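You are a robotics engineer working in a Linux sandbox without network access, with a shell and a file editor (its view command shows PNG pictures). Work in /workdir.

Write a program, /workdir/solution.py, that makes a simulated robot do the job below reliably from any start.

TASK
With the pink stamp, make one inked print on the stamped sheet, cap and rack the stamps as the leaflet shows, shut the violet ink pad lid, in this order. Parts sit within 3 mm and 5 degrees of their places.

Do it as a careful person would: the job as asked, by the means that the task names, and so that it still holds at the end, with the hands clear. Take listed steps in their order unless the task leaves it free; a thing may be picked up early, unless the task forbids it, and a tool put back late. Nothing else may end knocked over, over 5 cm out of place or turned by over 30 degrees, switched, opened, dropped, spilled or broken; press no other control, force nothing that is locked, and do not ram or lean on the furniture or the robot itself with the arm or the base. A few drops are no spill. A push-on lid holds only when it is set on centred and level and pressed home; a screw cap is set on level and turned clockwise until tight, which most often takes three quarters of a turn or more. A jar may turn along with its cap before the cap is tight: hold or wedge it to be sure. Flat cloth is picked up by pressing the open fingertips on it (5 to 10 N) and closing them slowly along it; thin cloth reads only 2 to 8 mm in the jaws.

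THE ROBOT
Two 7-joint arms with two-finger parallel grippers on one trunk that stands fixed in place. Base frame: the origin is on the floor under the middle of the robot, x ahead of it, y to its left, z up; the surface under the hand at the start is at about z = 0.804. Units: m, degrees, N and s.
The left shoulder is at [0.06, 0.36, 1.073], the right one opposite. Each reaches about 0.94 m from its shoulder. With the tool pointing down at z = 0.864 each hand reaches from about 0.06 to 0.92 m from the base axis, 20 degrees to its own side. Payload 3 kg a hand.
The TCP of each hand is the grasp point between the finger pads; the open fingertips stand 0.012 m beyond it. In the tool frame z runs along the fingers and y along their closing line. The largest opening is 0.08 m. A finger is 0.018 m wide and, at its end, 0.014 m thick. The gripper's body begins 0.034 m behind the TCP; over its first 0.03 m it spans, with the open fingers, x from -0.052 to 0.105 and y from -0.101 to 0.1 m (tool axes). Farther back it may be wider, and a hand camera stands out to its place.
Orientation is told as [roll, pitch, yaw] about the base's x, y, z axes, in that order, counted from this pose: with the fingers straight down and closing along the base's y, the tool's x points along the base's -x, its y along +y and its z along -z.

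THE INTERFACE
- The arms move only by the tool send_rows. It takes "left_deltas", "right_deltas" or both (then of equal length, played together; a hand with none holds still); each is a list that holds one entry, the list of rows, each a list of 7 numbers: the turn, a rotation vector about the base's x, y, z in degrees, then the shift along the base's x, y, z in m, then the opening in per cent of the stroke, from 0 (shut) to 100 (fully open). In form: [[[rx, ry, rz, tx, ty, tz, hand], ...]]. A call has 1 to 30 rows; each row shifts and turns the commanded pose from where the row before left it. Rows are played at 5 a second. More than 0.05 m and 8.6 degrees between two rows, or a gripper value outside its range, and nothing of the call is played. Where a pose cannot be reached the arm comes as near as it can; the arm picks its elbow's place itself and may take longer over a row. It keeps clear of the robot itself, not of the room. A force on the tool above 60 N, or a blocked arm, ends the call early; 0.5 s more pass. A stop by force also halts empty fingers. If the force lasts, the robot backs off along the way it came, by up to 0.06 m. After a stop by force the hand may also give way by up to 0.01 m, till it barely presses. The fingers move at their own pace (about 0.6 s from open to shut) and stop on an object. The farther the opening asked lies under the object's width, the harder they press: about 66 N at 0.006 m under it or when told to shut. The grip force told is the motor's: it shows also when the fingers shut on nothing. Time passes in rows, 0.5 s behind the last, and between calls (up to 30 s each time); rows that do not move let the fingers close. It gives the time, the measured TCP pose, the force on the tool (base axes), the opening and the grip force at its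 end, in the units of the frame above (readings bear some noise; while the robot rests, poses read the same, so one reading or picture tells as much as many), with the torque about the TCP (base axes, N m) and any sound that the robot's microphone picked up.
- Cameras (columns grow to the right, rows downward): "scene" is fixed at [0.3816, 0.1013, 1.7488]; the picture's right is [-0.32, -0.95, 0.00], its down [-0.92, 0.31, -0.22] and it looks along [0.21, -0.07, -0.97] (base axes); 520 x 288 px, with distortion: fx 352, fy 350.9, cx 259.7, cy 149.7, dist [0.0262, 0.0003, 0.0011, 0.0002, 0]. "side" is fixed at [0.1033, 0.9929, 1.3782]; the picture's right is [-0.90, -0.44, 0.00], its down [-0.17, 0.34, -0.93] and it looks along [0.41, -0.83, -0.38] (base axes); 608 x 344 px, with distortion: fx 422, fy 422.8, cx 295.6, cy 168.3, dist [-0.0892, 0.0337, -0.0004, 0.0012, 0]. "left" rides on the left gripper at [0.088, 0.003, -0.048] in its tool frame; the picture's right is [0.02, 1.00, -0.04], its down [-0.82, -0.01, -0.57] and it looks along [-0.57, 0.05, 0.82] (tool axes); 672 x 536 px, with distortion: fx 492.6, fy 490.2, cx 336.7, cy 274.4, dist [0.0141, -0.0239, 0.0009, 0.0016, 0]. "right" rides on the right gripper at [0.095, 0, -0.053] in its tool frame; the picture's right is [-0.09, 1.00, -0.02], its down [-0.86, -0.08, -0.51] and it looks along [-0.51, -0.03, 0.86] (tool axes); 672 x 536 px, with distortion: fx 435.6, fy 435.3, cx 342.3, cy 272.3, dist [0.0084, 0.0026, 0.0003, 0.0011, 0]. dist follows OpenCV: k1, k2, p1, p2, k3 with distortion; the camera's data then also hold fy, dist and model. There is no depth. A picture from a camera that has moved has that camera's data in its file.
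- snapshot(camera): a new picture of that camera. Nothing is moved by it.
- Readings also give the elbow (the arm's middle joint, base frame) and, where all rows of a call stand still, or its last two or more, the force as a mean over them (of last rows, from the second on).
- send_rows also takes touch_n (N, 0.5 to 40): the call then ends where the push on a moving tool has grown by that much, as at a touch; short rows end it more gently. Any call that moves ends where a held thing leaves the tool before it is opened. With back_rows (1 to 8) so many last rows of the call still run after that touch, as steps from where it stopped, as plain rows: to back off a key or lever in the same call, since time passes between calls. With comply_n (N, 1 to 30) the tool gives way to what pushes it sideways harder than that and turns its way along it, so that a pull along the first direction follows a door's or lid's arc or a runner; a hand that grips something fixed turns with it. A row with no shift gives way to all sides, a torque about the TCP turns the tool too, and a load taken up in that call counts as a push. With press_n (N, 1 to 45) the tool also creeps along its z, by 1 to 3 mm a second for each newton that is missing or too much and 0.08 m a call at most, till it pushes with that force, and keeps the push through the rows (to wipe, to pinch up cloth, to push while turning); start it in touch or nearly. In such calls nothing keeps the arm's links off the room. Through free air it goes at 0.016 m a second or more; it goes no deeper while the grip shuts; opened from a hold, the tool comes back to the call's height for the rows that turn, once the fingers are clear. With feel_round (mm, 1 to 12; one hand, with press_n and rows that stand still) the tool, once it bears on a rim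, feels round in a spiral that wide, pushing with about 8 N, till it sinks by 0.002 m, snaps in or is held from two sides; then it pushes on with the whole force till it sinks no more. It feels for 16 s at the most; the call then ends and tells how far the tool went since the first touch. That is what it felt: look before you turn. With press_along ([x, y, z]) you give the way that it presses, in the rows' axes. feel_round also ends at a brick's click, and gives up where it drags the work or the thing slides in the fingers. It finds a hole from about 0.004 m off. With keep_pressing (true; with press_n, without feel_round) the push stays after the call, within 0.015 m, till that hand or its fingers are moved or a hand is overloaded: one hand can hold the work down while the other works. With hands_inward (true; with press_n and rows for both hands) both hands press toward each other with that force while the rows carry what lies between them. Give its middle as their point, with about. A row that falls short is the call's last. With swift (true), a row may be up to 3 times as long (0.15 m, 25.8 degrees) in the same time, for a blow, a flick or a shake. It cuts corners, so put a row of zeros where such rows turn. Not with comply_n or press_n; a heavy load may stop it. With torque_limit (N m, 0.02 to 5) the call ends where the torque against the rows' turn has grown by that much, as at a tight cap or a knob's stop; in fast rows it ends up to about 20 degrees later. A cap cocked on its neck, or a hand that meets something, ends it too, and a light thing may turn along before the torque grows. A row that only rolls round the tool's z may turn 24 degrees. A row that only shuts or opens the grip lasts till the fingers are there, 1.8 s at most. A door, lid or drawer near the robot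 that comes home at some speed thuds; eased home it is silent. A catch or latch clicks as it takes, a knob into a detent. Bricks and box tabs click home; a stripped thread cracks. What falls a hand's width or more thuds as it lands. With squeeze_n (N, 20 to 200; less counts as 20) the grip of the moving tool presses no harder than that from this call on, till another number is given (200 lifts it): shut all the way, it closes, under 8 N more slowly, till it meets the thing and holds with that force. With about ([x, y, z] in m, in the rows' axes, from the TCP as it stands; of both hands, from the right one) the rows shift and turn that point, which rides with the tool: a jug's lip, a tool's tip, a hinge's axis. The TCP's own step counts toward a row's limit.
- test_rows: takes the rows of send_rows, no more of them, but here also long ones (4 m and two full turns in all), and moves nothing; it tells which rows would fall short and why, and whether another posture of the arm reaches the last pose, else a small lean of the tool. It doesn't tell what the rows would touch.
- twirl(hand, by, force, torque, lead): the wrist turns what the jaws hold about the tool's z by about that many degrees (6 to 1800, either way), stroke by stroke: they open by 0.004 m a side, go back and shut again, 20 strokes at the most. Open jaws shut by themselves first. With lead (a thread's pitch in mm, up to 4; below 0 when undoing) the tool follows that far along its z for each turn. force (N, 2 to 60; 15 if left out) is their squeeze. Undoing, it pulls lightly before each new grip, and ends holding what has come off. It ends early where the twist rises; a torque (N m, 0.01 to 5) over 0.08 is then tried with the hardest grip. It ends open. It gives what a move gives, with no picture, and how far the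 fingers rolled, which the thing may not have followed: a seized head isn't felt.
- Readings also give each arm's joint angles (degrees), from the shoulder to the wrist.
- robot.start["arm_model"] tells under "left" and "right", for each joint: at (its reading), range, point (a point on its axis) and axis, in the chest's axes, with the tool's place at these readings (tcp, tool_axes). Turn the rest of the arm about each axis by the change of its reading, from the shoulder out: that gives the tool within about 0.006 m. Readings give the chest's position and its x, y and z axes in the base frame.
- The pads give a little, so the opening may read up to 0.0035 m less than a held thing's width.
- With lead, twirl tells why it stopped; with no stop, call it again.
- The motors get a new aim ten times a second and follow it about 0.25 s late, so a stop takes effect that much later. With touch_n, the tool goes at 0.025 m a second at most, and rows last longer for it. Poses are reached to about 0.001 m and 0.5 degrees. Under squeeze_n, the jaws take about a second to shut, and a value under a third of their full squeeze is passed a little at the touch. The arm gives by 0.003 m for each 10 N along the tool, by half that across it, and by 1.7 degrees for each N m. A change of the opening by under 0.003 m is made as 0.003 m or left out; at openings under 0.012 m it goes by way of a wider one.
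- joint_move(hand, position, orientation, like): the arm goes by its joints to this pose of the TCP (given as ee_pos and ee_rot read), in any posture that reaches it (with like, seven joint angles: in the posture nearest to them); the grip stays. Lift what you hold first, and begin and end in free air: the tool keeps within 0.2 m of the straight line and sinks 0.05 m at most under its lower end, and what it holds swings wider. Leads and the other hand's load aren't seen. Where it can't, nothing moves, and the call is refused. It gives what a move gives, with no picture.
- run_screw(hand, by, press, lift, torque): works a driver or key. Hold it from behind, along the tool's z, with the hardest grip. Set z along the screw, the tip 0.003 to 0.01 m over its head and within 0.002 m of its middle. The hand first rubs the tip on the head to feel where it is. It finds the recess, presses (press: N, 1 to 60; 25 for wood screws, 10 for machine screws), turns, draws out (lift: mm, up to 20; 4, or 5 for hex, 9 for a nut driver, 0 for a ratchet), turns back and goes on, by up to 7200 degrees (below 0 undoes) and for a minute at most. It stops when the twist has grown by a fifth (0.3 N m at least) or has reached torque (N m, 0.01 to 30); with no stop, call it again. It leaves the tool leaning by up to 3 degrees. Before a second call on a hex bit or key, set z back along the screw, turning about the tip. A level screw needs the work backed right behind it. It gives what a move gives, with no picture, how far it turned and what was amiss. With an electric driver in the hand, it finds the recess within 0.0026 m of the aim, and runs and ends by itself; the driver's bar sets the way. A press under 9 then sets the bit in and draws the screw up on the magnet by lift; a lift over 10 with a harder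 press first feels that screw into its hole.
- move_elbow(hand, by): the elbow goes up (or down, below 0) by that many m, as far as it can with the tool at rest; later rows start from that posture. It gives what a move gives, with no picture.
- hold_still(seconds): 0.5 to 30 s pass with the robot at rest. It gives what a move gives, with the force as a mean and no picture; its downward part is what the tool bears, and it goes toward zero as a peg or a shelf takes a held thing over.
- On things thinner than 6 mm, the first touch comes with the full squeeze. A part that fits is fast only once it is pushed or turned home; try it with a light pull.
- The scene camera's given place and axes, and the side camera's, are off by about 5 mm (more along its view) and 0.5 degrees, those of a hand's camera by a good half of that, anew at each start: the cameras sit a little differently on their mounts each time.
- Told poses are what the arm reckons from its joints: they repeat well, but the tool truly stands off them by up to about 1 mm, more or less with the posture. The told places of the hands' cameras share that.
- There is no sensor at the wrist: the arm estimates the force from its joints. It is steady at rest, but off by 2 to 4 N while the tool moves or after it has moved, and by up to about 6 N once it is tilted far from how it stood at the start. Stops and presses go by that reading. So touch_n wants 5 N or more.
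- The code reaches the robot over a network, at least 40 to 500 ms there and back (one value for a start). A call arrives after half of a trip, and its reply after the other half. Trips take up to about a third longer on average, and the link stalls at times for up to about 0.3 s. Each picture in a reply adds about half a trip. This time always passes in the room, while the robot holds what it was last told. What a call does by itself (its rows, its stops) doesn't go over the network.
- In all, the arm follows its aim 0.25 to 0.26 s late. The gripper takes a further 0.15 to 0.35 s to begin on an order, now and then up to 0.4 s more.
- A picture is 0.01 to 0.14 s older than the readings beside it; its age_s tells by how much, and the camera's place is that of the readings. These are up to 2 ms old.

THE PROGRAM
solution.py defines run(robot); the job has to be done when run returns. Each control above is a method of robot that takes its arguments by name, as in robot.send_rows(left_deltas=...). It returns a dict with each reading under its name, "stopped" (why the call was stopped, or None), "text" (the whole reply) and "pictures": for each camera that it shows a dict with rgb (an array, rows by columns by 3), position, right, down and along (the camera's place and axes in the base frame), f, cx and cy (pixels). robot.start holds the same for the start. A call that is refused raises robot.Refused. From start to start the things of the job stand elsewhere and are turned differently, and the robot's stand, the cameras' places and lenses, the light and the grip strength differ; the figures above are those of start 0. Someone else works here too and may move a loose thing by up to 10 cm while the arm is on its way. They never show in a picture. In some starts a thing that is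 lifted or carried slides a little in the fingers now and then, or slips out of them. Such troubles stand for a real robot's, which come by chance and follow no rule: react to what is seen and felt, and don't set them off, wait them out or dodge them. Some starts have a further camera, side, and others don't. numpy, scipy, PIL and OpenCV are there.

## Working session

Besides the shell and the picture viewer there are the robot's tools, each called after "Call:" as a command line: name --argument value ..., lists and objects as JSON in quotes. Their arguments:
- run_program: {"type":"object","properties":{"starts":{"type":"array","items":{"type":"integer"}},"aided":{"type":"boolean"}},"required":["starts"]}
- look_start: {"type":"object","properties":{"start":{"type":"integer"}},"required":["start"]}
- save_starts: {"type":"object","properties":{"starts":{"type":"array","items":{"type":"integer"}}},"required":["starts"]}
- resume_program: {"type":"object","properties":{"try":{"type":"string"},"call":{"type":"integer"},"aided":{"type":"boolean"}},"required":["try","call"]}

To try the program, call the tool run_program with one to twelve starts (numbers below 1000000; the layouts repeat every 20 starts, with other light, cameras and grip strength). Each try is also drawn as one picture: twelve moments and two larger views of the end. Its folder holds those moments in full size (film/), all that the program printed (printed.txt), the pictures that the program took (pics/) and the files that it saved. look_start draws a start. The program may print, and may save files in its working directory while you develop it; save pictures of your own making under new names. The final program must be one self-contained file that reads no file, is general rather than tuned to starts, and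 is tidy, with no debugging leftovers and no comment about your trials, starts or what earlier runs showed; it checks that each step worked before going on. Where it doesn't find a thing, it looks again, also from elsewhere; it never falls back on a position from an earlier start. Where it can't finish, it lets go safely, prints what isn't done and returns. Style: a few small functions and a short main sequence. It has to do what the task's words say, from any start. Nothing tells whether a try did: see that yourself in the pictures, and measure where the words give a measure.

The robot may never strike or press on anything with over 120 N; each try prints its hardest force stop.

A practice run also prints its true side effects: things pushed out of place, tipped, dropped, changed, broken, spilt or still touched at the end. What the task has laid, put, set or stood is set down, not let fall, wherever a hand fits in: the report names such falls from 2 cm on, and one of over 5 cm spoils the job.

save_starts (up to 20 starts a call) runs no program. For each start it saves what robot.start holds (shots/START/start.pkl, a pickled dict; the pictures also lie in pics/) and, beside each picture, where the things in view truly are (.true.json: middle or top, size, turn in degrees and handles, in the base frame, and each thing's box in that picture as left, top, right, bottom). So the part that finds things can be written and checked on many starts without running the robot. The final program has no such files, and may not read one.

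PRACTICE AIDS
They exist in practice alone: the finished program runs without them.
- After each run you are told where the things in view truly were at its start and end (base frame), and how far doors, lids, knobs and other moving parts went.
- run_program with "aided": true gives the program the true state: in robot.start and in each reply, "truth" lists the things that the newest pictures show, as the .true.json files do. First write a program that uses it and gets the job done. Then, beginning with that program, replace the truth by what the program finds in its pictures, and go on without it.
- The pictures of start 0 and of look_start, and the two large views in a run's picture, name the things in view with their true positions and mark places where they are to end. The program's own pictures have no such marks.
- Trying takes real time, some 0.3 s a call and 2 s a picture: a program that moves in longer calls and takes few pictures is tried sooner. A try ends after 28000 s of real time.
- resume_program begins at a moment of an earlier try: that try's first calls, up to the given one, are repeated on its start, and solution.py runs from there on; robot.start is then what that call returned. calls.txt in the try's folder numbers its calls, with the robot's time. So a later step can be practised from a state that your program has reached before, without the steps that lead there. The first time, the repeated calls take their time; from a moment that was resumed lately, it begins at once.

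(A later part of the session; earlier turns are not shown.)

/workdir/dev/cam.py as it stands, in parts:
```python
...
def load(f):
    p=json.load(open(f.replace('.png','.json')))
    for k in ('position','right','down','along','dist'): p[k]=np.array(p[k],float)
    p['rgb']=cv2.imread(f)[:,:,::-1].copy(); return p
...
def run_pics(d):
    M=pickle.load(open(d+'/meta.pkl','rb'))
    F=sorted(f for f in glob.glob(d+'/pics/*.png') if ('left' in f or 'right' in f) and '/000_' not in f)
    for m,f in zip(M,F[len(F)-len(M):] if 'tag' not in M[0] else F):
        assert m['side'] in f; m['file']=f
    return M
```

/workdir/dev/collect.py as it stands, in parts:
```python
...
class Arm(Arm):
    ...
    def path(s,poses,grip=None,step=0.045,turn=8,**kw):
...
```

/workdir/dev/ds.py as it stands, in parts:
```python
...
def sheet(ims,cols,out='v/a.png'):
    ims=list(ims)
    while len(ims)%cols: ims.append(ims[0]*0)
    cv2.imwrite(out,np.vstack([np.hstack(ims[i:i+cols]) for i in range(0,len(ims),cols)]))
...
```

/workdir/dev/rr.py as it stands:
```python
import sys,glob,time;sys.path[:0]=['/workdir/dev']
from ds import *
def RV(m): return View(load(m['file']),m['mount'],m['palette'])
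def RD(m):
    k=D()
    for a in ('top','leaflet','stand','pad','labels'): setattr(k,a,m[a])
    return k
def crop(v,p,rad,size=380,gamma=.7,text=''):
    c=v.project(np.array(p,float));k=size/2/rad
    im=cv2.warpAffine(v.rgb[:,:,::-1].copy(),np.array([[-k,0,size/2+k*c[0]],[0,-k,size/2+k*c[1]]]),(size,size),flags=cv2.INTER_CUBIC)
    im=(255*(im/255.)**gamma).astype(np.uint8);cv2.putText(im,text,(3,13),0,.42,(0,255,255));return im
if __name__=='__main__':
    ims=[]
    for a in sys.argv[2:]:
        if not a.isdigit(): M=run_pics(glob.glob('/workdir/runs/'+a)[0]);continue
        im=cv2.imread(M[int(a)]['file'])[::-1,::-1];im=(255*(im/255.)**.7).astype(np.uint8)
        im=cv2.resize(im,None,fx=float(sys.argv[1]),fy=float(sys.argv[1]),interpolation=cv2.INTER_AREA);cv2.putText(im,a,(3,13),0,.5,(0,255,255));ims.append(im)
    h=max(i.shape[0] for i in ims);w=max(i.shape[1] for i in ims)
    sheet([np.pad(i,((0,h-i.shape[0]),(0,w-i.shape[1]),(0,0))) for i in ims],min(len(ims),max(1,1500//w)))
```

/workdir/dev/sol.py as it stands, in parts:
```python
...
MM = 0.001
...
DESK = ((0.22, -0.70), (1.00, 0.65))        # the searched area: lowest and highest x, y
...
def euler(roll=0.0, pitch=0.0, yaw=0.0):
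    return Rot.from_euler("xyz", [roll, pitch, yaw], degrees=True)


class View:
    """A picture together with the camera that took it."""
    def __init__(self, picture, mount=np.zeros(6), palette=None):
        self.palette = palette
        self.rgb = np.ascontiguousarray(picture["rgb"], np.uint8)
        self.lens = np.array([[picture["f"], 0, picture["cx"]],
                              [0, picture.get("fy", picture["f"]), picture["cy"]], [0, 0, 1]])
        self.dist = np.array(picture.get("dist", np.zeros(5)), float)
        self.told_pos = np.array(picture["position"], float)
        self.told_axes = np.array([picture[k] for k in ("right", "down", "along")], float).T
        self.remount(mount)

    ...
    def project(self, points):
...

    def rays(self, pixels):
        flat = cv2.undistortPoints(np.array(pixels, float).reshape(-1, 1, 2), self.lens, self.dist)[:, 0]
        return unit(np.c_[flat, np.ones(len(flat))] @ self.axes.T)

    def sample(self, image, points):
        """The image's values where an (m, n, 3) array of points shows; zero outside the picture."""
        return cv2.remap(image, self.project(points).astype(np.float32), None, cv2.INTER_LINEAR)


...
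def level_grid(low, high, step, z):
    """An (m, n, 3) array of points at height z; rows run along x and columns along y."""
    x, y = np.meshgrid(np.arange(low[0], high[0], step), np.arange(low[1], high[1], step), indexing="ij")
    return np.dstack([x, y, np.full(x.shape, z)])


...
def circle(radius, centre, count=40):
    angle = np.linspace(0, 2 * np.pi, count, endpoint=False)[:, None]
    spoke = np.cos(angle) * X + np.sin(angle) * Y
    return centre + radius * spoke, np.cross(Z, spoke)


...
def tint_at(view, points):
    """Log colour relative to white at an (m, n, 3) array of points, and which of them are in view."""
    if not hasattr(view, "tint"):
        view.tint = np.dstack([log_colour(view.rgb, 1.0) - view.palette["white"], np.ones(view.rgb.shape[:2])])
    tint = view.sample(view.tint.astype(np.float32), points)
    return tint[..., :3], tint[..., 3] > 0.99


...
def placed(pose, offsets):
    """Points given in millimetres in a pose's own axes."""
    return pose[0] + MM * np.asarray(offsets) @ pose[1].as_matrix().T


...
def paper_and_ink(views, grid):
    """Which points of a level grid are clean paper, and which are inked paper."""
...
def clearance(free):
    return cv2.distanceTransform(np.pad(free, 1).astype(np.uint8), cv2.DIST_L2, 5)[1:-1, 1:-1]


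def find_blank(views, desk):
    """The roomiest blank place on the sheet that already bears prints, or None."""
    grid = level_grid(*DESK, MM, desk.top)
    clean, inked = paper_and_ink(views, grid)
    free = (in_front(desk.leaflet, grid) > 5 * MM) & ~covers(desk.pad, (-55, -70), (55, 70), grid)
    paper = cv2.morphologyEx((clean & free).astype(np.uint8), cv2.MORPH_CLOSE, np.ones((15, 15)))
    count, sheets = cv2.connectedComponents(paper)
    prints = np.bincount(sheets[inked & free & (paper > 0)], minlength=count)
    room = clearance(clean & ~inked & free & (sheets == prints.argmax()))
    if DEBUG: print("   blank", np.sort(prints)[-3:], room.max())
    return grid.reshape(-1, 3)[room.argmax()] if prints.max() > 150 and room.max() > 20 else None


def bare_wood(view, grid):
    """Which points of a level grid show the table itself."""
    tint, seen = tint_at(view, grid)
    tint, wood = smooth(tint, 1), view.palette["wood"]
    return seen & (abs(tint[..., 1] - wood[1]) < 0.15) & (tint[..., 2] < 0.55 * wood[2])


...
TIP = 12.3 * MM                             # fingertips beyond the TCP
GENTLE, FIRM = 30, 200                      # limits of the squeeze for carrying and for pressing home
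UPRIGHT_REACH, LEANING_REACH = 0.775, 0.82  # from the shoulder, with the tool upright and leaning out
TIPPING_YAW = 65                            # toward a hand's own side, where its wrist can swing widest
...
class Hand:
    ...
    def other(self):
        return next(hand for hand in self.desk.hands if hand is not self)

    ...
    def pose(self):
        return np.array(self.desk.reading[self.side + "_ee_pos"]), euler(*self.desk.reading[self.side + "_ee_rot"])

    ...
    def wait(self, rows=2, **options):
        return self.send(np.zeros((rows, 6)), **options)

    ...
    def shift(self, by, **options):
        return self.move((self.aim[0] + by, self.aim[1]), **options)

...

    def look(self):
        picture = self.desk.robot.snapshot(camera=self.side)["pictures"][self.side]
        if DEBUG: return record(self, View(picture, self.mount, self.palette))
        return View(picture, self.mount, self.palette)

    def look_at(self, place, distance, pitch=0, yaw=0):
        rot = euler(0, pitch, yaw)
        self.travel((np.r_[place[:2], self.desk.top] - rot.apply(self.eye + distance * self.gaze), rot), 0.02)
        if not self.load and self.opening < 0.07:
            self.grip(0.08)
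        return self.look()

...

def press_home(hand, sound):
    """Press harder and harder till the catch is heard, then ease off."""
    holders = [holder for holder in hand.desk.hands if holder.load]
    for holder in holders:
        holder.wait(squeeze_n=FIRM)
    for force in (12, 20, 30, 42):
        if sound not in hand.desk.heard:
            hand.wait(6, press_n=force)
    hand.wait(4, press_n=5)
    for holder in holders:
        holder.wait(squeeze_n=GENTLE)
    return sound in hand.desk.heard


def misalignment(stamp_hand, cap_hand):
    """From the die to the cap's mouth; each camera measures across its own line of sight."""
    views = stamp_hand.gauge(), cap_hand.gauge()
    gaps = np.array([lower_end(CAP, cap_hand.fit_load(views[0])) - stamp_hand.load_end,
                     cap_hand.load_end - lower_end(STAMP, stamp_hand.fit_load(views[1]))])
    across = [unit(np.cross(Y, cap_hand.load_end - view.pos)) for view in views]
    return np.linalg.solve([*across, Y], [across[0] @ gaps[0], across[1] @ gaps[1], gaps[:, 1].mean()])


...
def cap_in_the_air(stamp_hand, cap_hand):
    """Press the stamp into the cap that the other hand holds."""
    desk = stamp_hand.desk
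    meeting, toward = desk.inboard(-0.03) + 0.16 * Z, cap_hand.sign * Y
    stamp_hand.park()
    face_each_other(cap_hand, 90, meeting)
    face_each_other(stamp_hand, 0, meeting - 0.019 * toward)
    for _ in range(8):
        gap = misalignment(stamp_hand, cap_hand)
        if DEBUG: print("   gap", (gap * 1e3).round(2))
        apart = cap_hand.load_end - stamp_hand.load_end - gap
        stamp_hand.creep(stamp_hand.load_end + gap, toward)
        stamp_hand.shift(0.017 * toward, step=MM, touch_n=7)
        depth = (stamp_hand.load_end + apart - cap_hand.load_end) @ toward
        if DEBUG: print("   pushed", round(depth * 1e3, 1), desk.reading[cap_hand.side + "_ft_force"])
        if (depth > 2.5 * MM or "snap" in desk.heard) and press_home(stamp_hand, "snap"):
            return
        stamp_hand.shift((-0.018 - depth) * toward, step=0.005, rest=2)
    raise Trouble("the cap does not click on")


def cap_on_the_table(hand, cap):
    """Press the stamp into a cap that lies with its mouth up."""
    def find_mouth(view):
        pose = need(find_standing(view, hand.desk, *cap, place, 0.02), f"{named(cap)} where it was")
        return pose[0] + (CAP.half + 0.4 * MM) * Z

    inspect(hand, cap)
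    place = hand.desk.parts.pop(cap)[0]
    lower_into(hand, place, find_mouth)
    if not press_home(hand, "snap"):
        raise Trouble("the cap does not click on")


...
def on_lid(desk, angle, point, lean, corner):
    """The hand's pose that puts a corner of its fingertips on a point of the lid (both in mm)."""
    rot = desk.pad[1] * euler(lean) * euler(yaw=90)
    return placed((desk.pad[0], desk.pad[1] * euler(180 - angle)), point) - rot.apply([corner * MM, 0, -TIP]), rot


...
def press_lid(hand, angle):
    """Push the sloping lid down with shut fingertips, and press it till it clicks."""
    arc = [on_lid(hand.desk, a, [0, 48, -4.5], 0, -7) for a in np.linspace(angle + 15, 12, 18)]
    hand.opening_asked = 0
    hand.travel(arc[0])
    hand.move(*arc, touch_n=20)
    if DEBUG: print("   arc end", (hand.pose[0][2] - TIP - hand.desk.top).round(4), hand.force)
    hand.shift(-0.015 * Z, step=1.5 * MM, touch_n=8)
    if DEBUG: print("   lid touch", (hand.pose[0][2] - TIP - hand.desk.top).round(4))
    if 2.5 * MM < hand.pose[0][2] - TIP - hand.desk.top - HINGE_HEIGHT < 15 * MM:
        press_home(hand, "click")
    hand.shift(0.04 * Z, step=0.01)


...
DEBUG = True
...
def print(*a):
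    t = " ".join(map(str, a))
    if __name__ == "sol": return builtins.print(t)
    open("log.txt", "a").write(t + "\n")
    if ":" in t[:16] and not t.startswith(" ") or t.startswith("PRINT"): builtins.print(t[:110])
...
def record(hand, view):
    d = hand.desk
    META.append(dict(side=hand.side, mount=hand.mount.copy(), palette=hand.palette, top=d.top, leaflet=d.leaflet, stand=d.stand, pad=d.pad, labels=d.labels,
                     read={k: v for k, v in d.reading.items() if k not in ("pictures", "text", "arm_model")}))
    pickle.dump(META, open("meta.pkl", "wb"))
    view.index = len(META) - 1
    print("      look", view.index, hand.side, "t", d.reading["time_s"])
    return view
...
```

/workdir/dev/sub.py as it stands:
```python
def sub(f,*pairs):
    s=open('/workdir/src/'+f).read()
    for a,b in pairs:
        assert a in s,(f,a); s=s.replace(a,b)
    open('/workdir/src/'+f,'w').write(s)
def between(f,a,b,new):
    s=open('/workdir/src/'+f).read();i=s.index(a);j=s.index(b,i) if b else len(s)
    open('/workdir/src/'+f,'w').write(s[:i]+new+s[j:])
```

```bash
cd /workdir && for s in 129 133 134; do echo == $s; grep -v "^      look\|seed\|creep\|free\|tumbled\|load \|stand \|   ->\|posture" runs/035_start$s/log.txt | cut -c1-150 | awk '/^lid/{exit} {print}' | grep -v "racked\|lowered\|near\|touch" | head -70; done
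```

```text
== 129
      t 33.0 right [0.4901, -0.0524, 0.8125] 0.0206 [-2.4, 0.4, 0.2] ['stopped in row 16 (right hand): the force on the tool changed by as much as was
      t 36.4 right [0.4901, -0.0527, 0.8123] 0.0206 [-1.3, 0.6, -0.2] ['stopped in row 7 (right hand): the force on the tool changed by as much as was
   calibrated [ 0.3 -4.5  6.2  1.4  4.4  1.7] 773 1492
      t 71.6 left [0.4988, 0.024, 0.8126] 0.0203 [0.0, -0.1, 1.6] ['stopped in row 16 (left hand): the force on the tool changed by as much as was ask
      t 74.9 left [0.4988, 0.024, 0.8126] 0.0203 [0.2, -0.8, 0.2] ['stopped in row 6 (left hand): the force on the tool changed by as much as was aske
   calibrated [-2.3 -3.   1.8 -0.9  1.5  6.7] 717 1512
tops [0.8    0.8003]
   pad 0.64 0.09055783599615097 0.06394073367118835
   sides [np.float64(0.24), np.float64(0.57)]
   blank [   0    2 1065] 72.71008
   gape 0.29
   gape 0.21
   gape 0.22
pick right pink stamp [ 0.6449 -0.0585  0.8161] [ 0. -6. 14.]
DROP: right pink stamp [ 0.592 -0.157  0.095]
make_print: the right hand lost what it held
carry_clear left the pink stamp [0.5893 0.0235 0.8122] [-0.77  0.61 -0.19] [0.46, 0.63, 0.79] -38
      t 170.2 left [0.5813, 0.0316, 0.8226] 0.0376 [0.2, 0.6, 1.6] ['stopped in row 9 (left hand): the force on the tool changed by as much as was ask
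      t 179.8 left [0.5935, 0.0198, 0.837] 0.0 [0.2, -0.5, 0.2] ['stopped in row 20 (left hand): the force on the tool changed by as much as was asked
make_print: the fingers met something on their way down
   short left [0.539 0.229 1.075] [-0.0017  0.0015 -0.004 ]
   short left [0.531 0.039 0.927] [-0.0013  0.0009 -0.0044]
   short left [0.551 0.061 0.927] [-0.001   0.001  -0.0044]
   short left [0.531 0.026 0.927] [-0.0009  0.0005 -0.0045]
   short left [0.541 0.053 0.927] [-0.0008  0.0011 -0.0044]
carry_clear left the pink stamp [0.5658 0.0286 0.8121] [-0.7   0.69 -0.18] [0.28, 0.53, 0.6] -45
   short left [0.557 0.037 0.86 ] [-0.0007  0.0011 -0.0045]
tip_up left the pink stamp [ 0.5039 -0.006   0.8123] [-0.46 -0.87 -0.18] 62
pick right pink stamp [0.493  0.0069 0.8163] [-0. -6. 20.]
      pad 36 [ 0.6212 -0.1673  0.8089] s 0.64 
   dab 3.8 [ 0.6  0.3 -0.1]
   dab 5.9 [ 1.1  0.4 -0.2]
   dab 7.6 [ 1.1  0.4 -0.1]
   dab 11.8 [ 1.2  0.5 -0.1]
   dab 13.8 [ 1.5  0.7 -0.3]
   dab 3.5 [ 0.7  0.4 -1.1]
   dab 5.6 [ 0.3  0.3 -1.1]
   dab 8.0 [ 0.6  0.4 -1.1]
   dab 11.8 [ 1.1  0.3 -1.1]
   dab 14.1 [ 1.2  0.4 -1.1]
   dab 16.7 [ 1.5  0.2 -1. ]
   dab 18.9 [ 1.9  0.1 -1. ]
PRINT 0.152
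   gape 0.03
pick left pink cap [0.6142 0.0549 0.8062] [  0.   0. -14.]
DROP: left pink cap [0.615 0.054 0.038]
cap_stamp: the left hand lost what it held
   gape 0.22
   gape 0.03
pick left pink cap [0.6138 0.0547 0.8061] [  0.   0. -14.]
   gap [ 1.82 19.99 -0.09]
      t 452.5 right [0.5334, -0.055, 0.9585] 0.0159 [-1.3, -2.4, 1.5] ['stopped in row 15 (right hand): the force on the tool changed by as much as wa
   pushed 5.6 [-1.1, -0.9, -1.7]
   gap [-0.71  1.3   0.04]
      t 479.8 right [0.5343, -0.0577, 0.9587] 0.0158 [0.1, -1.2, 1.3] ['stopped in row 12 (right hand): the force on the tool changed by as much as wa
   pushed 0.9 [-1.4, -1.2, -0.8]
   gap [ 0.92 19.52 -0.26]
      t 492.0 right [0.5349, -0.0489, 0.9584] 0.0158 [-0.9, -1.5, 0.8] ['stopped in row 16 (right hand): the force on the tool changed by as much as w
   pushed 5.5 [-1.3, -2.2, -1.1]
   gap [-0.54  0.99 -0.58]
      t 521.2 right [0.5357, -0.0458, 0.9575] 0.0158 [0.5, -1.8, 1.0] ['stopped in row 18 (right hand): the force on the tool changed by as much as wa
   pushed 6.8 [-0.6, -0.4, -0.6]
   gap [-0.5   2.76 -0.43]
      t 555.2 right [0.5366, -0.0489, 0.9563] 0.0158 [-0.9, -2.3, 1.0] ['stopped in row 11 (right hand): the force on the tool changed by as much as w
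   pushed 0.5 [-0.8, -0.7, -2.0]
   gap [ 0.48 18.95 -0.72]
      t 565.8 right [0.5368, -0.0454, 0.9561] 0.0158 [-0.8, -0.9, -0.3] ['stopped in row 10 (right hand): the force on the tool changed by as much as 
   pushed -0.9 [-0.3, -0.9, -1.5]
   gap [ 1.26 17.28 -0.79]
      t 585.6 right [0.5387, -0.0358, 0.956] 0.0158 [-1.0, -2.4, -0.1] ['stopped in row 18 (right hand): the force on the tool changed by as much as w
== 133
      t 29.6 right [0.4838, -0.0581, 0.8207] 0.02 [0.6, 0.9, -0.8] ['stopped in row 13 (right hand): the force on the tool changed by as much as was a
      t 32.5 right [0.4841, -0.0578, 0.8208] 0.02 [1.1, 0.5, 0.1] ['stopped in row 6 (right hand): the force on the tool changed by as much as was ask
   calibrated [ 1.3 -1.4  4.7 -3.1 -0.5  2. ] 204 779
      t 62.8 left [0.5202, 0.046, 0.8207] 0.02 [1.1, -1.3, -0.5] ['stopped in row 13 (left hand): the force on the tool changed by as much as was aske
      t 65.8 left [0.5202, 0.0457, 0.8207] 0.02 [0.3, -1.2, -0.5] ['stopped in row 7 (left hand): the force on the tool changed by as much as was aske
   calibrated [ 0.6 -3.1  1.8 -1.4  0.1 -6.3] 269 650
tops [0.8085 0.8084]
   pad 0.55 0.09092212468385696 0.0663970410823822
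   sides [np.float64(0.24), np.float64(0.38)]
   blank [  0   0 975] 51.331787
   gape 0.19
   gape 0.19
   gape 0.16
pick right pink stamp [ 0.6224 -0.1551  0.8251] [ 0.  0. 10.]
      pad 14 [ 0.5812 -0.2561  0.8176] s 0.62 
   dab 6.9 [1.1 0.1 0.6]
   dab 9.4 [1.2 0.2 0.6]
   dab 11.8 [1.2 0.3 0.6]
   dab 15.8 [1.6 0.6 0.6]
   dab 2.7 [ 0.3  0.3 -0.1]
   dab 5.1 [ 0.8 -0.1 -0.1]
   dab 7.6 [ 0.9 -0.1 -0.1]
   dab 13.2 [ 1.1 -0.3  0. ]
PRINT 0.156
   gape 0.01
pick left pink cap [ 0.5872 -0.0436  0.8132] [  0.   0. -34.]
   gap [-0.21 20.04  1.12]
      t 182.0 right [0.5622, -0.0514, 0.9684] 0.016 [1.4, -0.3, 0.9] ['heard: snap', 'stopped in row 18 (right hand): the force on the tool changed by
   pushed 6.5 [0.5, 0.2, -0.1]
   short right [ 0.562 -0.199  0.968] [-0.0014  0.0027  0.0005]
   short right [ 0.747 -0.099  0.905] [-0.0015  0.003   0.0009]
      t 219.6 right [0.746, -0.0991, 0.8591] 0.016 [0.9, 0.8, 1.8] ['stopped in row 15 (right hand): the force on the tool changed by as much as was a
pick right teal stamp [ 0.6421 -0.0416  0.8254] [ 0.  0. 14.]
cap_stamp: the teal stamp is no longer under the hand
pick right teal stamp [0.6599 0.0416 0.8254] [ 0.  0. 17.]
      t 264.3 left [0.5326, -0.1431, 0.9058] 0.0452 [-0.6, -0.8, -1.0] ['stopped in row 16 (right hand): the held thing left the tool; the commanded p
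cap_stamp: the right hand lost what it held
carry_clear right the teal stamp [ 0.5055 -0.4315  0.8254] [ 0. -0. -1.] [1.75, 1.44, 1.44] -36
      t 335.8 right [0.5365, 0.0049, 0.8946] 0.0 [1.6, 1.2, -0.9] ['stopped in row 12 (right hand): the held thing left the tool; the commanded pose i
cap_stamp: the right hand lost what it held
carry_clear right the teal stamp [ 0.4405 -0.0352  0.8199] [ 0.85 -0.5  -0.16] [0.2, 0.35, 0.67] -31
      t 388.6 right [0.4506, -0.0415, 0.8845] 0.0 [0.3, 1.7, -0.4] ['stopped in row 5 (right hand): the held thing left the tool; the commanded pose i
cap_stamp: the right hand lost what it held
carry_clear right the teal stamp [ 0.4827 -0.106   0.82  ] [ 0.83  0.53 -0.15] [0.29, 0.45, 0.74] 32
tip_up right the teal stamp [ 0.5168 -0.0345  0.8198] [-0.4   0.9  -0.17] -66
pick right teal stamp [ 0.5178 -0.015   0.8256] [ 0.  0. 19.]
   gape 0.06
pick left teal cap [ 0.561  -0.1392  0.8137] [  0.   0. -22.]
   gap [ 0.97 19.02  1.78]
      t 544.6 right [0.5623, -0.0527, 0.9695] 0.0165 [2.8, 0.6, 1.5] ['heard: snap', 'stopped in row 18 (right hand): the force on the tool changed by
   pushed 6.6 [0.1, -0.2, -0.3]
   short right [ 0.562 -0.201  0.97 ] [-0.001   0.0038  0.0004]
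   short right [ 0.732 -0.146  0.905] [-0.0006  0.0031  0.0003]
      t 591.3 right [0.7328, -0.1455, 0.8582] 0.0165 [1.0, -2.0, 1.7] ['stopped in row 16 (right hand): the force on the tool changed by as much as wa
pick right cream stamp [ 0.6502 -0.1074  0.8251] [  0.   0. -33.]
   gape 0.02
pick left cream cap [0.6007 0.0033 0.8138] [  0.   0. -17.]
   gap [ 0.29 20.37  1.4 ]
      t 657.3 right [0.5622, -0.052, 0.9691] 0.0163 [0.5, -1.0, 2.0] ['heard: snap', 'stopped in row 16 (right hand): the force on the tool changed by
   pushed 6.5 [0.6, 0.6, -1.2]
   short right [ 0.563 -0.2    0.969] [-0.0012  0.0028  0.0007]
   felt [[-1.95, -0.02, 0.04], [-1.88, 0.06, 0.11]]
      lid 90 [ 0.5829 -0.2562  0.8172] s 0.82 
      lid 91 [ 0.5829 -0.2562  0.8172] s 0.82 
== 134
      t 33.6 right [0.5099, -0.0682, 0.8168] 0.0204 [2.2, -0.2, -0.3] ['stopped in row 15 (right hand): the force on the tool changed by as much as wa
      t 37.5 right [0.5099, -0.0685, 0.8171] 0.0204 [1.9, 0.1, -0.3] ['stopped in row 7 (right hand): the force on the tool changed by as much as was 
   calibrated [ 1.2 -0.4  3.2 -5.7 -0.3 -1.6] 483 1507
      t 73.8 left [0.4542, 0.1034, 0.8174] 0.0204 [-0.6, -2.3, 0.5] ['stopped in row 14 (left hand): the force on the tool changed by as much as was a
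      t 77.4 left [0.4545, 0.1035, 0.8174] 0.0204 [-0.9, -1.6, 0.0] ['stopped in row 6 (left hand): the force on the tool changed by as much as was as
   calibrated [-0.  -0.7  7.4  0.1  3.3 -1.4] 184 1179
tops [0.8048 0.8051]
   pad 0.63 0.06228119879961014 0.09317953139543533
   sides [np.float64(0.27), np.float64(0.7)]
   blank [   0    0 1015] 71.7876
   gape 0.18
   gape 0.12
   gape 0.13
pick right pink stamp [ 0.5742 -0.0337  0.8203] [ 0.  0. 31.]
      pad 14 [ 0.6037 -0.1439  0.8134] s 0.71 
   dab 2.2 [ 0.5  0.2 -0.7]
   dab 4.4 [ 0.7  0.2 -0.7]
   dab 6.4 [ 1.   0.4 -0.7]
   dab 8.5 [ 1.1  0.5 -0.8]
   dab 12.1 [ 1.2  0.5 -0.8]
   dab -0.8 [-0.3  0.  -1.4]
   dab 1.9 [ 0.3  0.  -1.8]
   dab 3.9 [ 0.9 -0.2 -2. ]
   dab 7.6 [ 1.4 -0.  -2. ]
   dab 9.8 [ 1.4 -0.  -2. ]
   dab 11.8 [ 1.6 -0.  -2. ]
   dab 13.5 [ 2.2  0.1 -2. ]
DROP: right pink stamp [ 0.639 -0.362  0.096]
make_print: the right hand lost what it held
PRINT 0.082
pick right pink stamp [ 0.6369 -0.363   0.82  ] [ 0.  0. -0.]
   gape 0.01
pick left pink cap [0.5118 0.0652 0.8113] [  0.   0. -17.]
DROP: left pink cap [0.456 0.043 0.159]
cap_stamp: the left hand lost what it held
   gape 0.16
   gape 0.01
pick left pink cap [ 0.5781 -0.0733  0.8112] [  0.   0. -65.]
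   gap [ 0.16 21.06 -0.47]
      t 338.3 right [0.4561, -0.0549, 0.9643] 0.016 [2.6, -3.8, 4.6] ['stopped in row 13 (right hand): the force on the tool changed by as much as was
   pushed 5.0 [-0.5, -3.4, 0.4]
      t 347.8 right [0.459, -0.0438, 0.9628] 0.016 [3.4, -27.2, 4.7] ['heard: snap']
   short right [ 0.457 -0.2    0.964] [-0.0013  0.0041  0.0007]
   short right [0.66  0.059 0.903] [-0.0017  0.0039  0.0001]
      t 403.9 right [0.6617, 0.0598, 0.8548] 0.016 [2.1, 0.3, -0.5] ['stopped in row 15 (right hand): the force on the tool changed by as much as was 
pick left teal stamp [0.5799 0.1056 0.8226] [  0.   0. -13.]
DROP: left teal stamp [0.451 0.28  0.106]
cap_stamp: the left hand lost what it held
carry_clear left the teal stamp [0.4289 0.3495 0.8159] [-0.33  0.93 -0.18] [0.27, 0.48, 0.59] -71
tip_up left the teal stamp [4.108e-01 5.000e-04 8.163e-01] [-0.4  -0.9  -0.17] 66
      t 562.1 left [0.4074, 0.0074, 0.8891] 0.0 [-1.2, -1.8, 0.1] ['stopped in row 7 (left hand): the held thing left the tool; the commanded pose is 
cap_stamp: the left hand lost what it held
carry_clear right the teal stamp [ 0.3389 -0.0296  0.8154] [-0.91 -0.39 -0.18] [0.28, 0.44, 0.72] 23
      t 638.2 right [0.4125, 0.0089, 0.8948] 0.0 [1.4, -1.6, -0.3] ['stopped in row 10 (right hand): the held thing left the tool; the commanded pose 
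cap_stamp: the right hand lost what it held
carry_clear left the teal stamp [0.395  0.0197 0.8173] [-0.69  0.73 -0.01] [0.24, 0.38, 0.71] -46
tip_up left the teal stamp [ 0.4098 -0.0028  0.8167] [-0.43 -0.89 -0.16] 64
pick left teal stamp [0.4047 0.0047 0.8221] [  0.   0. -23.]
   gape -0.01
pick right teal cap [ 0.5132 -0.0057  0.81  ] [ 0.  0. 19.]
   gap [ -1.39 -21.17   1.74]
      t 846.7 left [0.4542, -0.0081, 0.9656] 0.016 [0.4, -1.1, 0.1] ['stopped in row 15 (left hand): the force on the tool changed by as much as was a
   pushed 5.4 [3.1, -3.4, 3.2]
      t 858.2 left [0.4585, -0.03, 0.9638] 0.016 [-1.7, 36.8, 0.2] ['heard: snap']
   short left [0.456 0.13  0.965] [-0.0025 -0.0074  0.0009]
   short left [0.67  0.012 0.902] [-0.0033 -0.0072  0.0007]
      t 904.0 left [0.6707, 0.0128, 0.8556] 0.016 [1.0, -2.5, 1.3] ['stopped in row 14 (left hand): the force on the tool changed by as much as was as
pick right cream stamp [0.5815 0.0141 0.8204] [0. 0. 3.]
   gape 0.02
pick left cream cap [0.516  0.1161 0.8114] [  0.   0. -14.]
```

```bash
cd /workdir && grep -v "^      look\|seed\|creep\|free\|tumbled\|stand \|   ->\|posture" runs/035_start129/log.txt | cut -c1-130 | awk '/gap /{f=1} /^lid/{exit} f{print}' | grep -v "racked\|lowered\|near\|short" | awk 'NR<22 || !/load/' | head -80; grep -h "snap" runs/02[78]*/log.txt runs/035*/log.txt | sed 's/.*\] 0\.0[0-9]* \[//' | awk -F, '{printf "%s ", $2}'
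```

```text
   gap [ 1.82 19.99 -0.09]
      t 452.5 right [0.5334, -0.055, 0.9585] 0.0159 [-1.3, -2.4, 1.5] ['stopped in row 15 (right hand): the force on the tool chan
   pushed 5.6 [-1.1, -0.9, -1.7]
      load 49 [ 0.5357 -0.0458  0.9587] s 0.65 [ -0.3   0.  -17.6] [5.7 0. ] o15.8
      load 50 [ 0.5331 -0.0231  0.9592] s 0.72 [-0.3  0.1 -8.6] [ 0.1 -0.2] o25.3
      load 49 [ 0.535  -0.0233  0.9587] s 0.51 [ 0.2 -1.8 -8.8] [ 0.1 -0.2] o25.3
      load 50 [ 0.5338 -0.0447  0.9598] s 0.44 [ -2.3   1.2 -18.5] [5.7 0. ] o15.8
   gap [-0.71  1.3   0.04]
      t 479.8 right [0.5343, -0.0577, 0.9587] 0.0158 [0.1, -1.2, 1.3] ['stopped in row 12 (right hand): the force on the tool chan
   pushed 0.9 [-1.4, -1.2, -0.8]
      load 51 [ 0.5342 -0.0598  0.9588] s 0.64 [ -0.9  -0.  -17.1] [5.7 0. ] o15.8
      load 52 [ 0.534  -0.0201  0.959 ] s 0.74 [-0.3  0.2 -8.9] [ 0.1 -0.2] o25.3
      load 51 [ 0.5362 -0.0198  0.9586] s 0.71 [ 0.  -2.  -8.6] [ 0.1 -0.2] o25.3
      load 52 [ 0.533  -0.0605  0.9576] s 0.57 [ -2.1  -1.3 -16.3] [5.7 0. ] o15.8
   gap [ 0.92 19.52 -0.26]
      t 492.0 right [0.5349, -0.0489, 0.9584] 0.0158 [-0.9, -1.5, 0.8] ['stopped in row 16 (right hand): the force on the tool cha
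   pushed 5.5 [-1.3, -2.2, -1.1]
      load 53 [ 0.5372 -0.039   0.9587] s 0.64 [ -0.6   0.1 -18.1] [5.7 0. ] o15.8
      load 54 [ 0.5348 -0.0166  0.9582] s 0.72 [ 0.2  0.2 -8.4] [ 0.1 -0.2] o25.3
      load 53 [ 0.5359 -0.0173  0.9582] s 0.50 [ 0.1 -0.9 -9.1] [ 0.1 -0.2] o25.3
      load 54 [ 0.5353 -0.0383  0.9592] s 0.42 [ -2.5   0.6 -18.5] [5.7 0. ] o15.8
   gap [-0.54  0.99 -0.58]
      t 521.2 right [0.5357, -0.0458, 0.9575] 0.0158 [0.5, -1.8, 1.0] ['stopped in row 18 (right hand): the force on the tool chan
   pushed 6.8 [-0.6, -0.4, -0.6]
   gap [-0.5   2.76 -0.43]
      t 555.2 right [0.5366, -0.0489, 0.9563] 0.0158 [-0.9, -2.3, 1.0] ['stopped in row 11 (right hand): the force on the tool cha
   pushed 0.5 [-0.8, -0.7, -2.0]
   gap [ 0.48 18.95 -0.72]
      t 565.8 right [0.5368, -0.0454, 0.9561] 0.0158 [-0.8, -0.9, -0.3] ['stopped in row 10 (right hand): the force on the tool ch
   pushed -0.9 [-0.3, -0.9, -1.5]
   gap [ 1.26 17.28 -0.79]
      t 585.6 right [0.5387, -0.0358, 0.956] 0.0158 [-1.0, -2.4, -0.1] ['stopped in row 18 (right hand): the force on the tool cha
   pushed 5.7 [-1.2, -0.8, -1.4]
   gap [-0.26  1.06 -0.43]
      t 619.9 right [0.5394, -0.0389, 0.9552] 0.0158 [-0.6, -1.4, 0.9] ['stopped in row 12 (right hand): the force on the tool cha
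   pushed 1.4 [-1.4, -1.0, -0.5]
cap_stamp: the cap does not click on
   gap [ 0.96 20.26 -0.1 ]
      t 668.3 right [0.533, -0.0589, 0.9588] 0.0158 [0.4, -1.4, 1.7] ['stopped in row 12 (right hand): the force on the tool chang
   pushed -0.4 [0.0, -1.1, -0.7]
   gap [ 1.44 18.13 -0.73]
      t 687.6 right [0.5345, -0.05, 0.9592] 0.0158 [-0.4, -1.3, 1.6] ['stopped in row 16 (right hand): the force on the tool chang
   pushed 5.5 [-0.2, -1.1, -0.7]
   gap [ 0.33  0.71 -0.31]
      t 715.3 right [0.5353, -0.0468, 0.9584] 0.0158 [1.5, -1.3, 1.2] ['stopped in row 18 (right hand): the force on the tool chan
   pushed 6.9 [-2.7, -2.4, -1.1]
      t 727.0 right [0.5425, -0.0261, 0.9553] 0.0154 [-2.4, -38.9, 1.3] ['heard: snap']
DROP: right pink capped stamp [ 0.537 -0.141  0.159]
rack_stamp: the right hand lost what it held
carry_clear right the pink capped stamp [ 0.5384 -0.0231  0.8119] [-0.24 -0.97 -0.09] [0.22, 0.37, 0.74] 76
tip_up right the pink capped stamp [ 0.4926 -0.0036  0.8125] [-0.32  0.95 -0.05] -72
pick right pink capped stamp [ 5.002e-01 -4.000e-04  8.177e-01] [ 0. -6. 20.]
      t 922.3 right [0.7683, -0.005, 0.8496] 0.0163 [-0.6, -0.4, 0.3] ['stopped in row 16 (right hand): the force on the tool chan
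pick right teal stamp [0.6977 0.0691 0.8167] [ 0.  0. 17.]
   gape 0.12
pick left teal cap [ 0.6056 -0.0129  0.8065] [  0.   0. -17.]
DROP: left teal cap [ 0.604 -0.014  0.026]
cap_stamp: the left hand lost what it held
   gape 0.29
   gape 0.12
pick left teal cap [ 0.6051 -0.0139  0.8065] [  0.   0. -17.]
   gap [ 0.95 19.47 -0.52]
      t 1034.7 right [0.5328, -0.0589, 0.9593] 0.0163 [-1.6, -1.3, 0.3] ['stopped in row 9 (right hand): the force on the tool cha
   pushed -0.9 [-1.0, -0.5, 0.8]
   gap [ 0.46 17.63  0.17]
      t 1049.1 right [0.5337, -0.0501, 0.9593] 0.0162 [-0.4, -1.9, 0.2] ['stopped in row 16 (right hand): the force on the tool ch
   pushed 5.5 [-0.7, -0.6, 0.9]
      t 1058.2 right [0.5372, -0.0367, 0.9579] 0.0159 [-0.6, -27.7, -1.1] ['heard: snap']
      t 1105.0 right [0.7534, -0.0518, 0.8495] 0.0162 [-0.4, -0.4, 1.0] ['stopped in row 15 (right hand): the force on the tool ch
pick right cream stamp [0.6879 0.0188 0.8161] [  0.   0. -29.]
DROP: right cream stamp [0.687 0.019 0.055]
cap_stamp: the right hand lost what it held
pick right cream stamp [0.688  0.0191 0.816 ] [  0.   0. -29.]
   gape 0.05
pick left cream cap [0.6336 0.1284 0.8063] [  0.   0. -11.]
   gap [ 0.26 20.03  1.2 ]
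      t 1221.8 right [0.5335, -0.0524, 0.9603] 0.0162 [-0.9, -2.2, 1.5] ['stopped in row 18 (right hand): the force on the tool ch
   pushed 5.2 [-1.1, -1.0, -1.0]
      t 1231.0 right [0.537, -0.0375, 0.9586] 0.0156 [1.6, -28.2, -0.3] ['heard: snap']
      t 1281.3 right [0.7404, -0.0973, 0.8503] 0.0161 [-0.3, 0.3, 0.6] ['stopped in row 15 (right hand): the force on the tool cha
 1.5  1.6  0.4  -1.5  17.5  -26.6  -1.7  -1.5  -1.5  -7.9  -7.2  -18.7  -18.3  -38.4  39.4  28.3  -18.7  18.7  19.0  -0.5  -0.5  -3.0  9.6  -1.9  10.0  -27.5  26.8  -38.9  -27.7  -28.2  -17.9  -17.8  -17.7  -18.1  6.7  -2.2  -0.3  0.6  -1.0  -27.2  36.8  -28.2 
```

```bash
cd /workdir && cat > dev/t_blank.py <<'E'
from rr import *
import sol
M=run_pics(glob.glob('runs/'+sys.argv[1])[0]);d=RD(M[12]);hs={m['side']:m for m in M}
V=[View(load(m['file']),hs[m['side']]['mount'],hs[m['side']]['palette']) for m in M[:10]]
grid=level_grid(*DESK,MM,d.top);clean,inked=paper_and_ink(V,grid)
im=np.zeros(grid.shape,np.uint8);im[clean]=200;im[inked]=(255,0,0)
ims=[im]+[v.sample(v.rgb[:,:,::-1].copy(),grid) for v in V[:5]]
sheet([cv2.resize(i[::-1,::-1],None,fx=.37,fy=.37,interpolation=cv2.INTER_AREA) for i in ims],3)
E
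python dev/t_blank.py 035_start132
```

```text
(no output)
```

View /workdir/v/a.png

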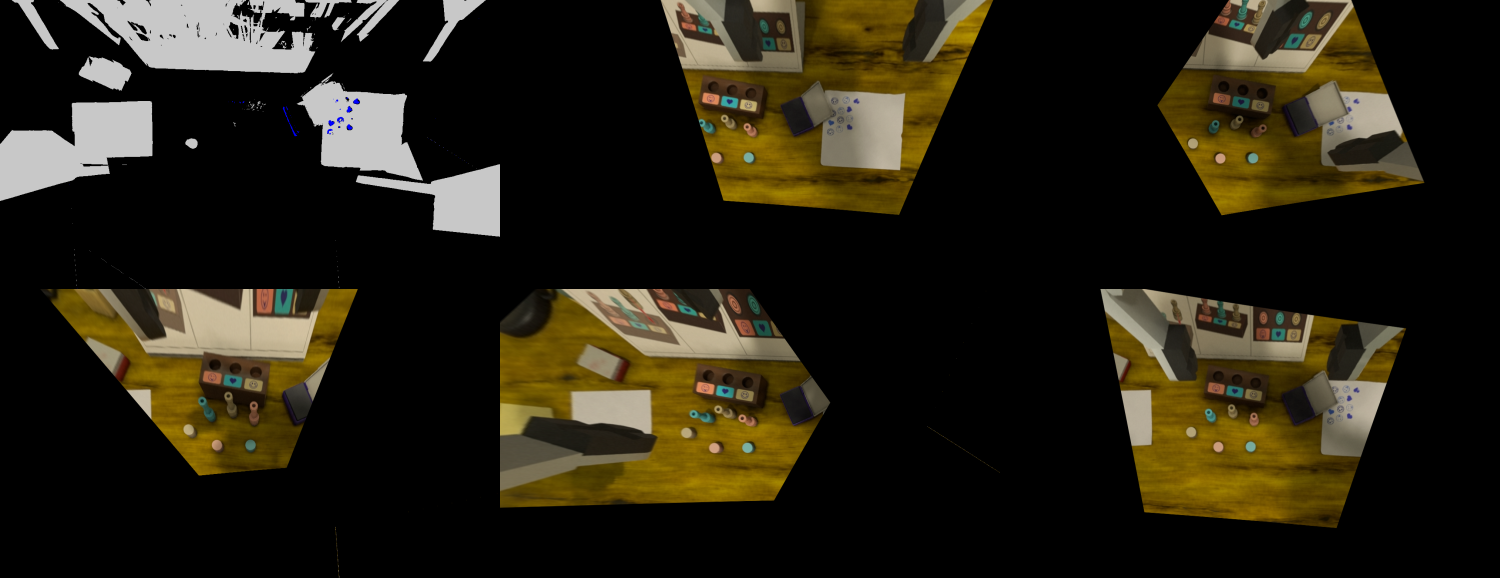

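```bash
cd /workdir && grep -h "heard: click" runs/0[123]*/log.txt | sed 's/.*\] 0\.0[0-9]* \[//' | awk -F'[],]' '{printf "%s ", $3}'; echo; grep -h -B3 -A1 "heard: click" runs/035*/log.txt | cut -c1-140 | head -30; grep -h "^PRINT" runs/0[123]*/log.txt | awk '{printf "%s ", $2}'
```

```text
 2.4  42.4  2.1  2.9  0.5  9.6  9.4  0.9  0.4  0.9  3.0  1.2  12.0  11.7  0.6  0.9  -0.9  21.0  2.2  0.0  19.7  1.8  2.9  -0.2  2.5  0.2  0.6  0.6  8.9  9.7  0.4  -0.2  1.2  -0.1  21.2 
      lid 129 [ 0.6268 -0.1719  0.8091] s 0.86 
lid 61.2 [ 0.6268 -0.1719  0.8091]
   arc end 0.0226 [-0.7  0.   0.9]
      t 1390.7 right [0.5903, -0.1593, 0.8257] 0.0 [-0.3, -1.0, 0.4] ['heard: click', 'stopped in row 11 (right hand): the force on the tool
   lid touch 0.0132
--
      lid 126 [ 0.7711 -0.1928  0.806 ] s 0.89 
lid 60.0 [ 0.7711 -0.1928  0.806 ]
   arc end 0.0223 [-0.1 -0.5  0.4]
      t 1093.6 right [0.7333, -0.191, 0.8223] 0.0 [-3.1, -1.1, -0.2] ['heard: click', 'stopped in row 11 (right hand): the force on the tool
   lid touch 0.0129
--
      lid 108 [ 0.6269 -0.1664  0.8171] s 0.68 
lid 53.8 [ 0.6269 -0.1664  0.8171]
   arc end 0.0232 [-0.8  0.2  0.2]
      t 959.0 right [0.5924, -0.1475, 0.8329] 0.0 [-0.9, -0.9, 1.2] ['heard: click', 'stopped in row 11 (right hand): the force on the tool 
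   lid touch 0.0125
--
      lid 99 [ 0.5842 -0.256   0.8165] s 0.78 
lid 59.6 [ 0.5842 -0.256   0.8165]
   arc end 0.0228 [ 0.7 -1.8  2. ]
      t 803.7 right [0.5529, -0.2318, 0.8331] 0.0 [0.6, -0.6, -0.1] ['heard: click', 'stopped in row 11 (right hand): the force on the tool 
   lid touch 0.0123
--
   arc end 0.0226 [ 3.5  1.1 -1.3]
      t 1425.9 right [0.5702, -0.1518, 0.8339] 0.0 [2.7, 0.1, 2.4] ['stopped in row 8 (right hand): the force on the tool changed by as much
   lid touch 0.0166
      t 1430.4 right [0.5714, -0.1522, 0.8295] 0.0 [-0.4, -0.1, 21.2] ['heard: click']
      look 135 right t 1439.0
0.157 0.159 0.161 0.151 0.162 0.149 0.127 0.155 0.151 0.153 0.149 0.0 0.0 0.142 0.154 0.152 0.152 0.145 0.146 0.0 0.0 0.149 0.15 0.148 0.143 0.138 0.17 0.145 0.166 0.159 0.15 0.157 0.151 0.159 0.159 0.145 0.138 0.161 0.152 0.169 0.143 0.156 0.082 
```

```bash
cd /workdir && cat > /tmp/e4.py <<'E'
import sys;sys.path[:0]=['dev']
from sub import *
sub('a_view.py',('''        self.lens = np.array([[picture["f"]''','''        self.clear = np.ones(self.rgb.shape[:2], np.float32)
        self.lens = np.array([[picture["f"]'''),
('''    def rays(self, pixels):''','''    def hide(self, corners):
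        """Mark what a convex body with these corners covers as not in view."""
        cv2.fillConvexPoly(self.clear, cv2.convexHull(self.project(corners).astype(np.int32)), 0)

    def rays(self, pixels):'''))
sub('d_find.py',('np.ones(view.rgb.shape[:2])])','view.clear])'))
between('d_find.py','    room = clearance(clean & ~inked','def bare_wood','''    if prints.max() < 150:
        return None
    sheet = free & (sheets == prints.argmax())
    room = MM * clearance(sheet & clean & ~inked)
    score = np.minimum(room, 0.055) - 0.2 * np.linalg.norm(grid - np.median(grid[sheet & inked], 0), axis=2)
    if DEBUG: print("   blank", np.sort(prints)[-3:], room.flat[score.argmax()], score.max())
    return grid.reshape(-1, 3)[score.argmax()] if room.flat[score.argmax()] > 0.02 else None


''')
sub('d_find.py',('"""The roomiest blank place on the sheet that already bears prints, or None."""','"""A roomy blank place near the prints that the stamped sheet already bears, or None."""'))
between('e_hand.py','    def look(self):','    def look_at','''    def look(self):
        view = View(self.desk.robot.snapshot(camera=self.side)["pictures"][self.side], self.mount, self.palette)
        for side in (1, -1):
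            view.hide(placed(self.pose, (FINGER + self.opening / 2 / MM * Y) * [1, side, 1]))
        if DEBUG: record(self, view)
        return view

''')
sub('e_hand.py',('''GENTLE, FIRM''','''FINGER = np.array([(x, y, z) for x in (-12, 12) for y, z in ((-1, -14), (17, -14), (-1, 30), (32, 30))])
GENTLE, FIRM'''))
between('f_job.py','def press_home','def misalignment','''def press_home(hand, way, sound):
    """Press harder and harder in this direction till the catch is heard, then ease off."""
    holders = [holder for holder in hand.desk.hands if holder.load]
    for holder in holders:
        holder.wait(squeeze_n=FIRM)
    for _ in range(22):
        if sound not in hand.desk.heard and -hand.force @ way < HARDEST_PUSH:
            hand.shift(2 * MM * way, step=1.1 * MM, rest=1)
            if DEBUG: print("     push", hand.force, hand.pose[0], hand.other.pose[0], hand.other.opening)
    for _ in range(6):
        if -hand.force @ way > 8:
            hand.shift(0.3 * MM * (hand.force @ way) * way, step=3 * MM, rest=2)
            if DEBUG: print("     ease", hand.force)
    for holder in holders:
        holder.wait(squeeze_n=GENTLE)
    return sound in hand.desk.heard


''')
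sub('f_job.py',('press_home(stamp_hand, "snap")','press_home(stamp_hand, toward, "snap")'),('press_home(hand, "snap")','press_home(hand, -Z, "snap")'),
('press_home(hand, "click")','press_home(hand, -Z, "click")'),
('''    arc = [on_lid(hand.desk, a, [0, 48, -4.5], 0, -7) for a in np.linspace(angle + 15, 12, 18)]''','''    arc = [on_lid(hand.desk, a, [0, max(48, 57 - a / 4), -4.5], 0, -7) for a in np.linspace(angle + 15, 12, 18)]'''))
sub('e_hand.py',('''UPRIGHT_REACH, LEANING_REACH =''','''HARDEST_PUSH = 49
UPRIGHT_REACH, LEANING_REACH ='''))
E
python /tmp/e4.py && python dev/build.py && python - <<'E'
import re
s=open('dev/rr.py').read()
s=s.replace("def RV(m): return View(load(m['file']),m['mount'],m['palette'])","""def RV(m,like=None):
    k=like or m;v=View(load(m['file']),k['mount'],k['palette']);r=m['read'];s=m['side']
    for side in (1,-1): v.hide(placed((np.array(r[s+'_ee_pos']),euler(*r[s+'_ee_rot'])),(FINGER+r[s+'_opening']/2/MM*Y)*[1,side,1]))
    return v""")
open('dev/rr.py','w').write(s)
E
cat > dev/t_blank.py <<'E'
from rr import *
import sol
from multiprocessing import Pool
sol.DEBUG=False;cv2.setNumThreads(1)
def one(run):
    M=run_pics(run)
    if M[0]['leaflet'] is not None or len(M)<13: return None
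    d=RD(M[12]);hs={m['side']:m for m in M}
    if hs['left']['palette'] is None: return None
    V=[RV(m,hs[m['side']]) for m in M[:10]]
    grid=level_grid(*DESK,MM,d.top);clean,inked=paper_and_ink(V,grid)
    im=np.zeros(grid.shape,np.uint8);im[clean]=200;im[inked]=(255,0,0)
    b=find_blank(V,d)
    if b is not None: cv2.circle(im,tuple(((b[:2]-DESK[0])/MM).astype(int)[::-1].tolist()),10,(0,0,255),-1)
    return cv2.resize(im[::-1,::-1][:,550:],None,fx=.23,fy=.23,interpolation=cv2.INTER_AREA)
R=[r for r in Pool(2).map(one,sorted(glob.glob('runs/019*')+glob.glob('runs/02[1378]*')+glob.glob('runs/035*'))) if r is not None]
M=run_pics('runs/035_start131')
for i in (1,6,12,13,15):
    v=RV(M[i]);im=v.rgb[:,:,::-1].copy();im[v.clear<1,2]=255;R.append(cv2.resize(im,R[0].shape[1::-1]))
sheet(R,8)
E
python dev/t_blank.py
```

```text
multiprocessing.pool.RemoteTraceback: 
"""
Traceback (most recent call last):
  File "/workdir/dev/t_blank.py", line 13, in one
    b=find_blank(V,d)
  File "/workdir/dev/sol.py", line 543, in find_blank
    free = (in_front(desk.leaflet, grid) > 5 * MM) & ~covers(desk.pad, (-55, -70), (55, 70), grid)
            ~~~~~~~~^^^^^^^^^^^^^^^^^^^^
  File "/workdir/dev/sol.py", line 355, in in_front
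    return points @ leaflet[0] - leaflet[1]
                    ~~~~~~~^^^
TypeError: 'NoneType' object is not subscriptable
"""

The above exception was the direct cause of the following exception:

Traceback (most recent call last):
  File "/workdir/dev/t_blank.py", line 16, in <module>
    R=[r for r in Pool(2).map(one,sorted(glob.glob('runs/019*')+glob.glob('runs/02[1378]*')+glob.glob('runs/035*'))) if r is not None]
                  ~~~~~~~~~~~^^^^^^^^^^^^^^^^^^^^^^^^^^^^^^^^^^^^^^^^^^^^^^^^^^^^^^^^^^^^^^^^^^^^^^^^^^^^^^^^^^^^^^^
TypeError: 'NoneType' object is not subscriptable
```

View /workdir/v/a.png

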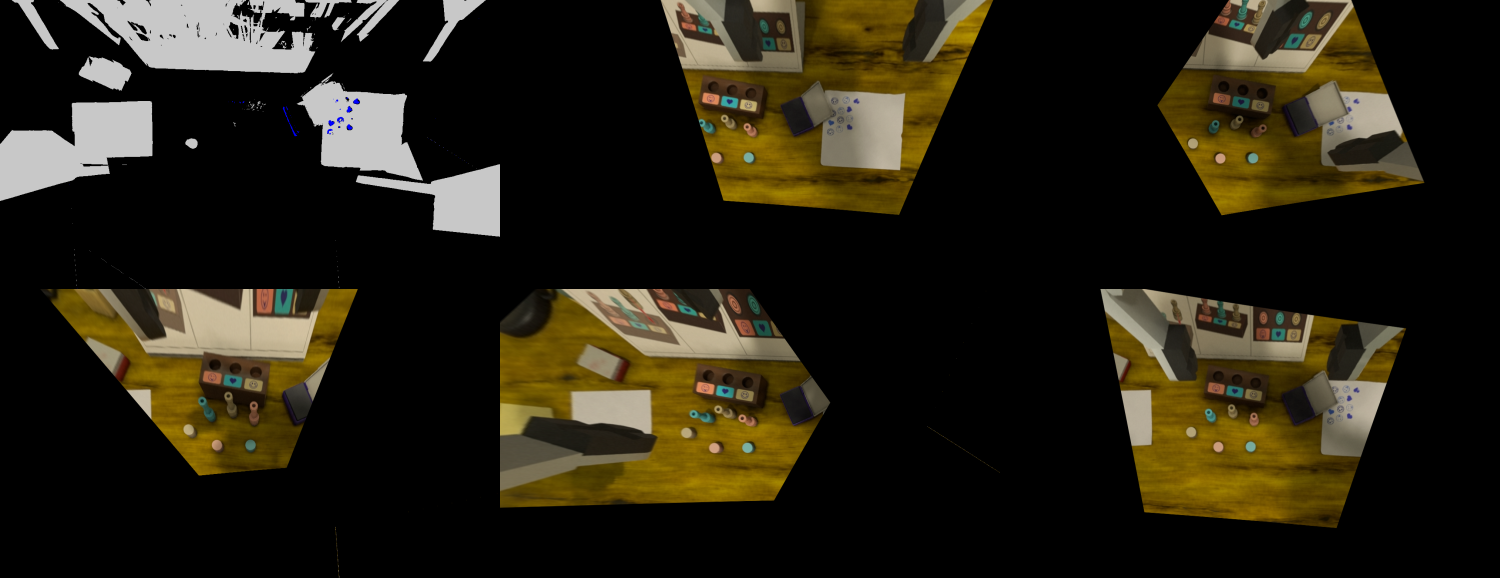

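```bash
cd /workdir && sed -i "s/if M\[0\]\['leaflet'\] is not None or len(M)<13: return None/if M[0]['leaflet'] is not None or len(M)<13 or M[12]['pad'] is None: return print('skip',run)/" dev/t_blank.py && python dev/t_blank.py
```

```text
skip runs/021_start114
```

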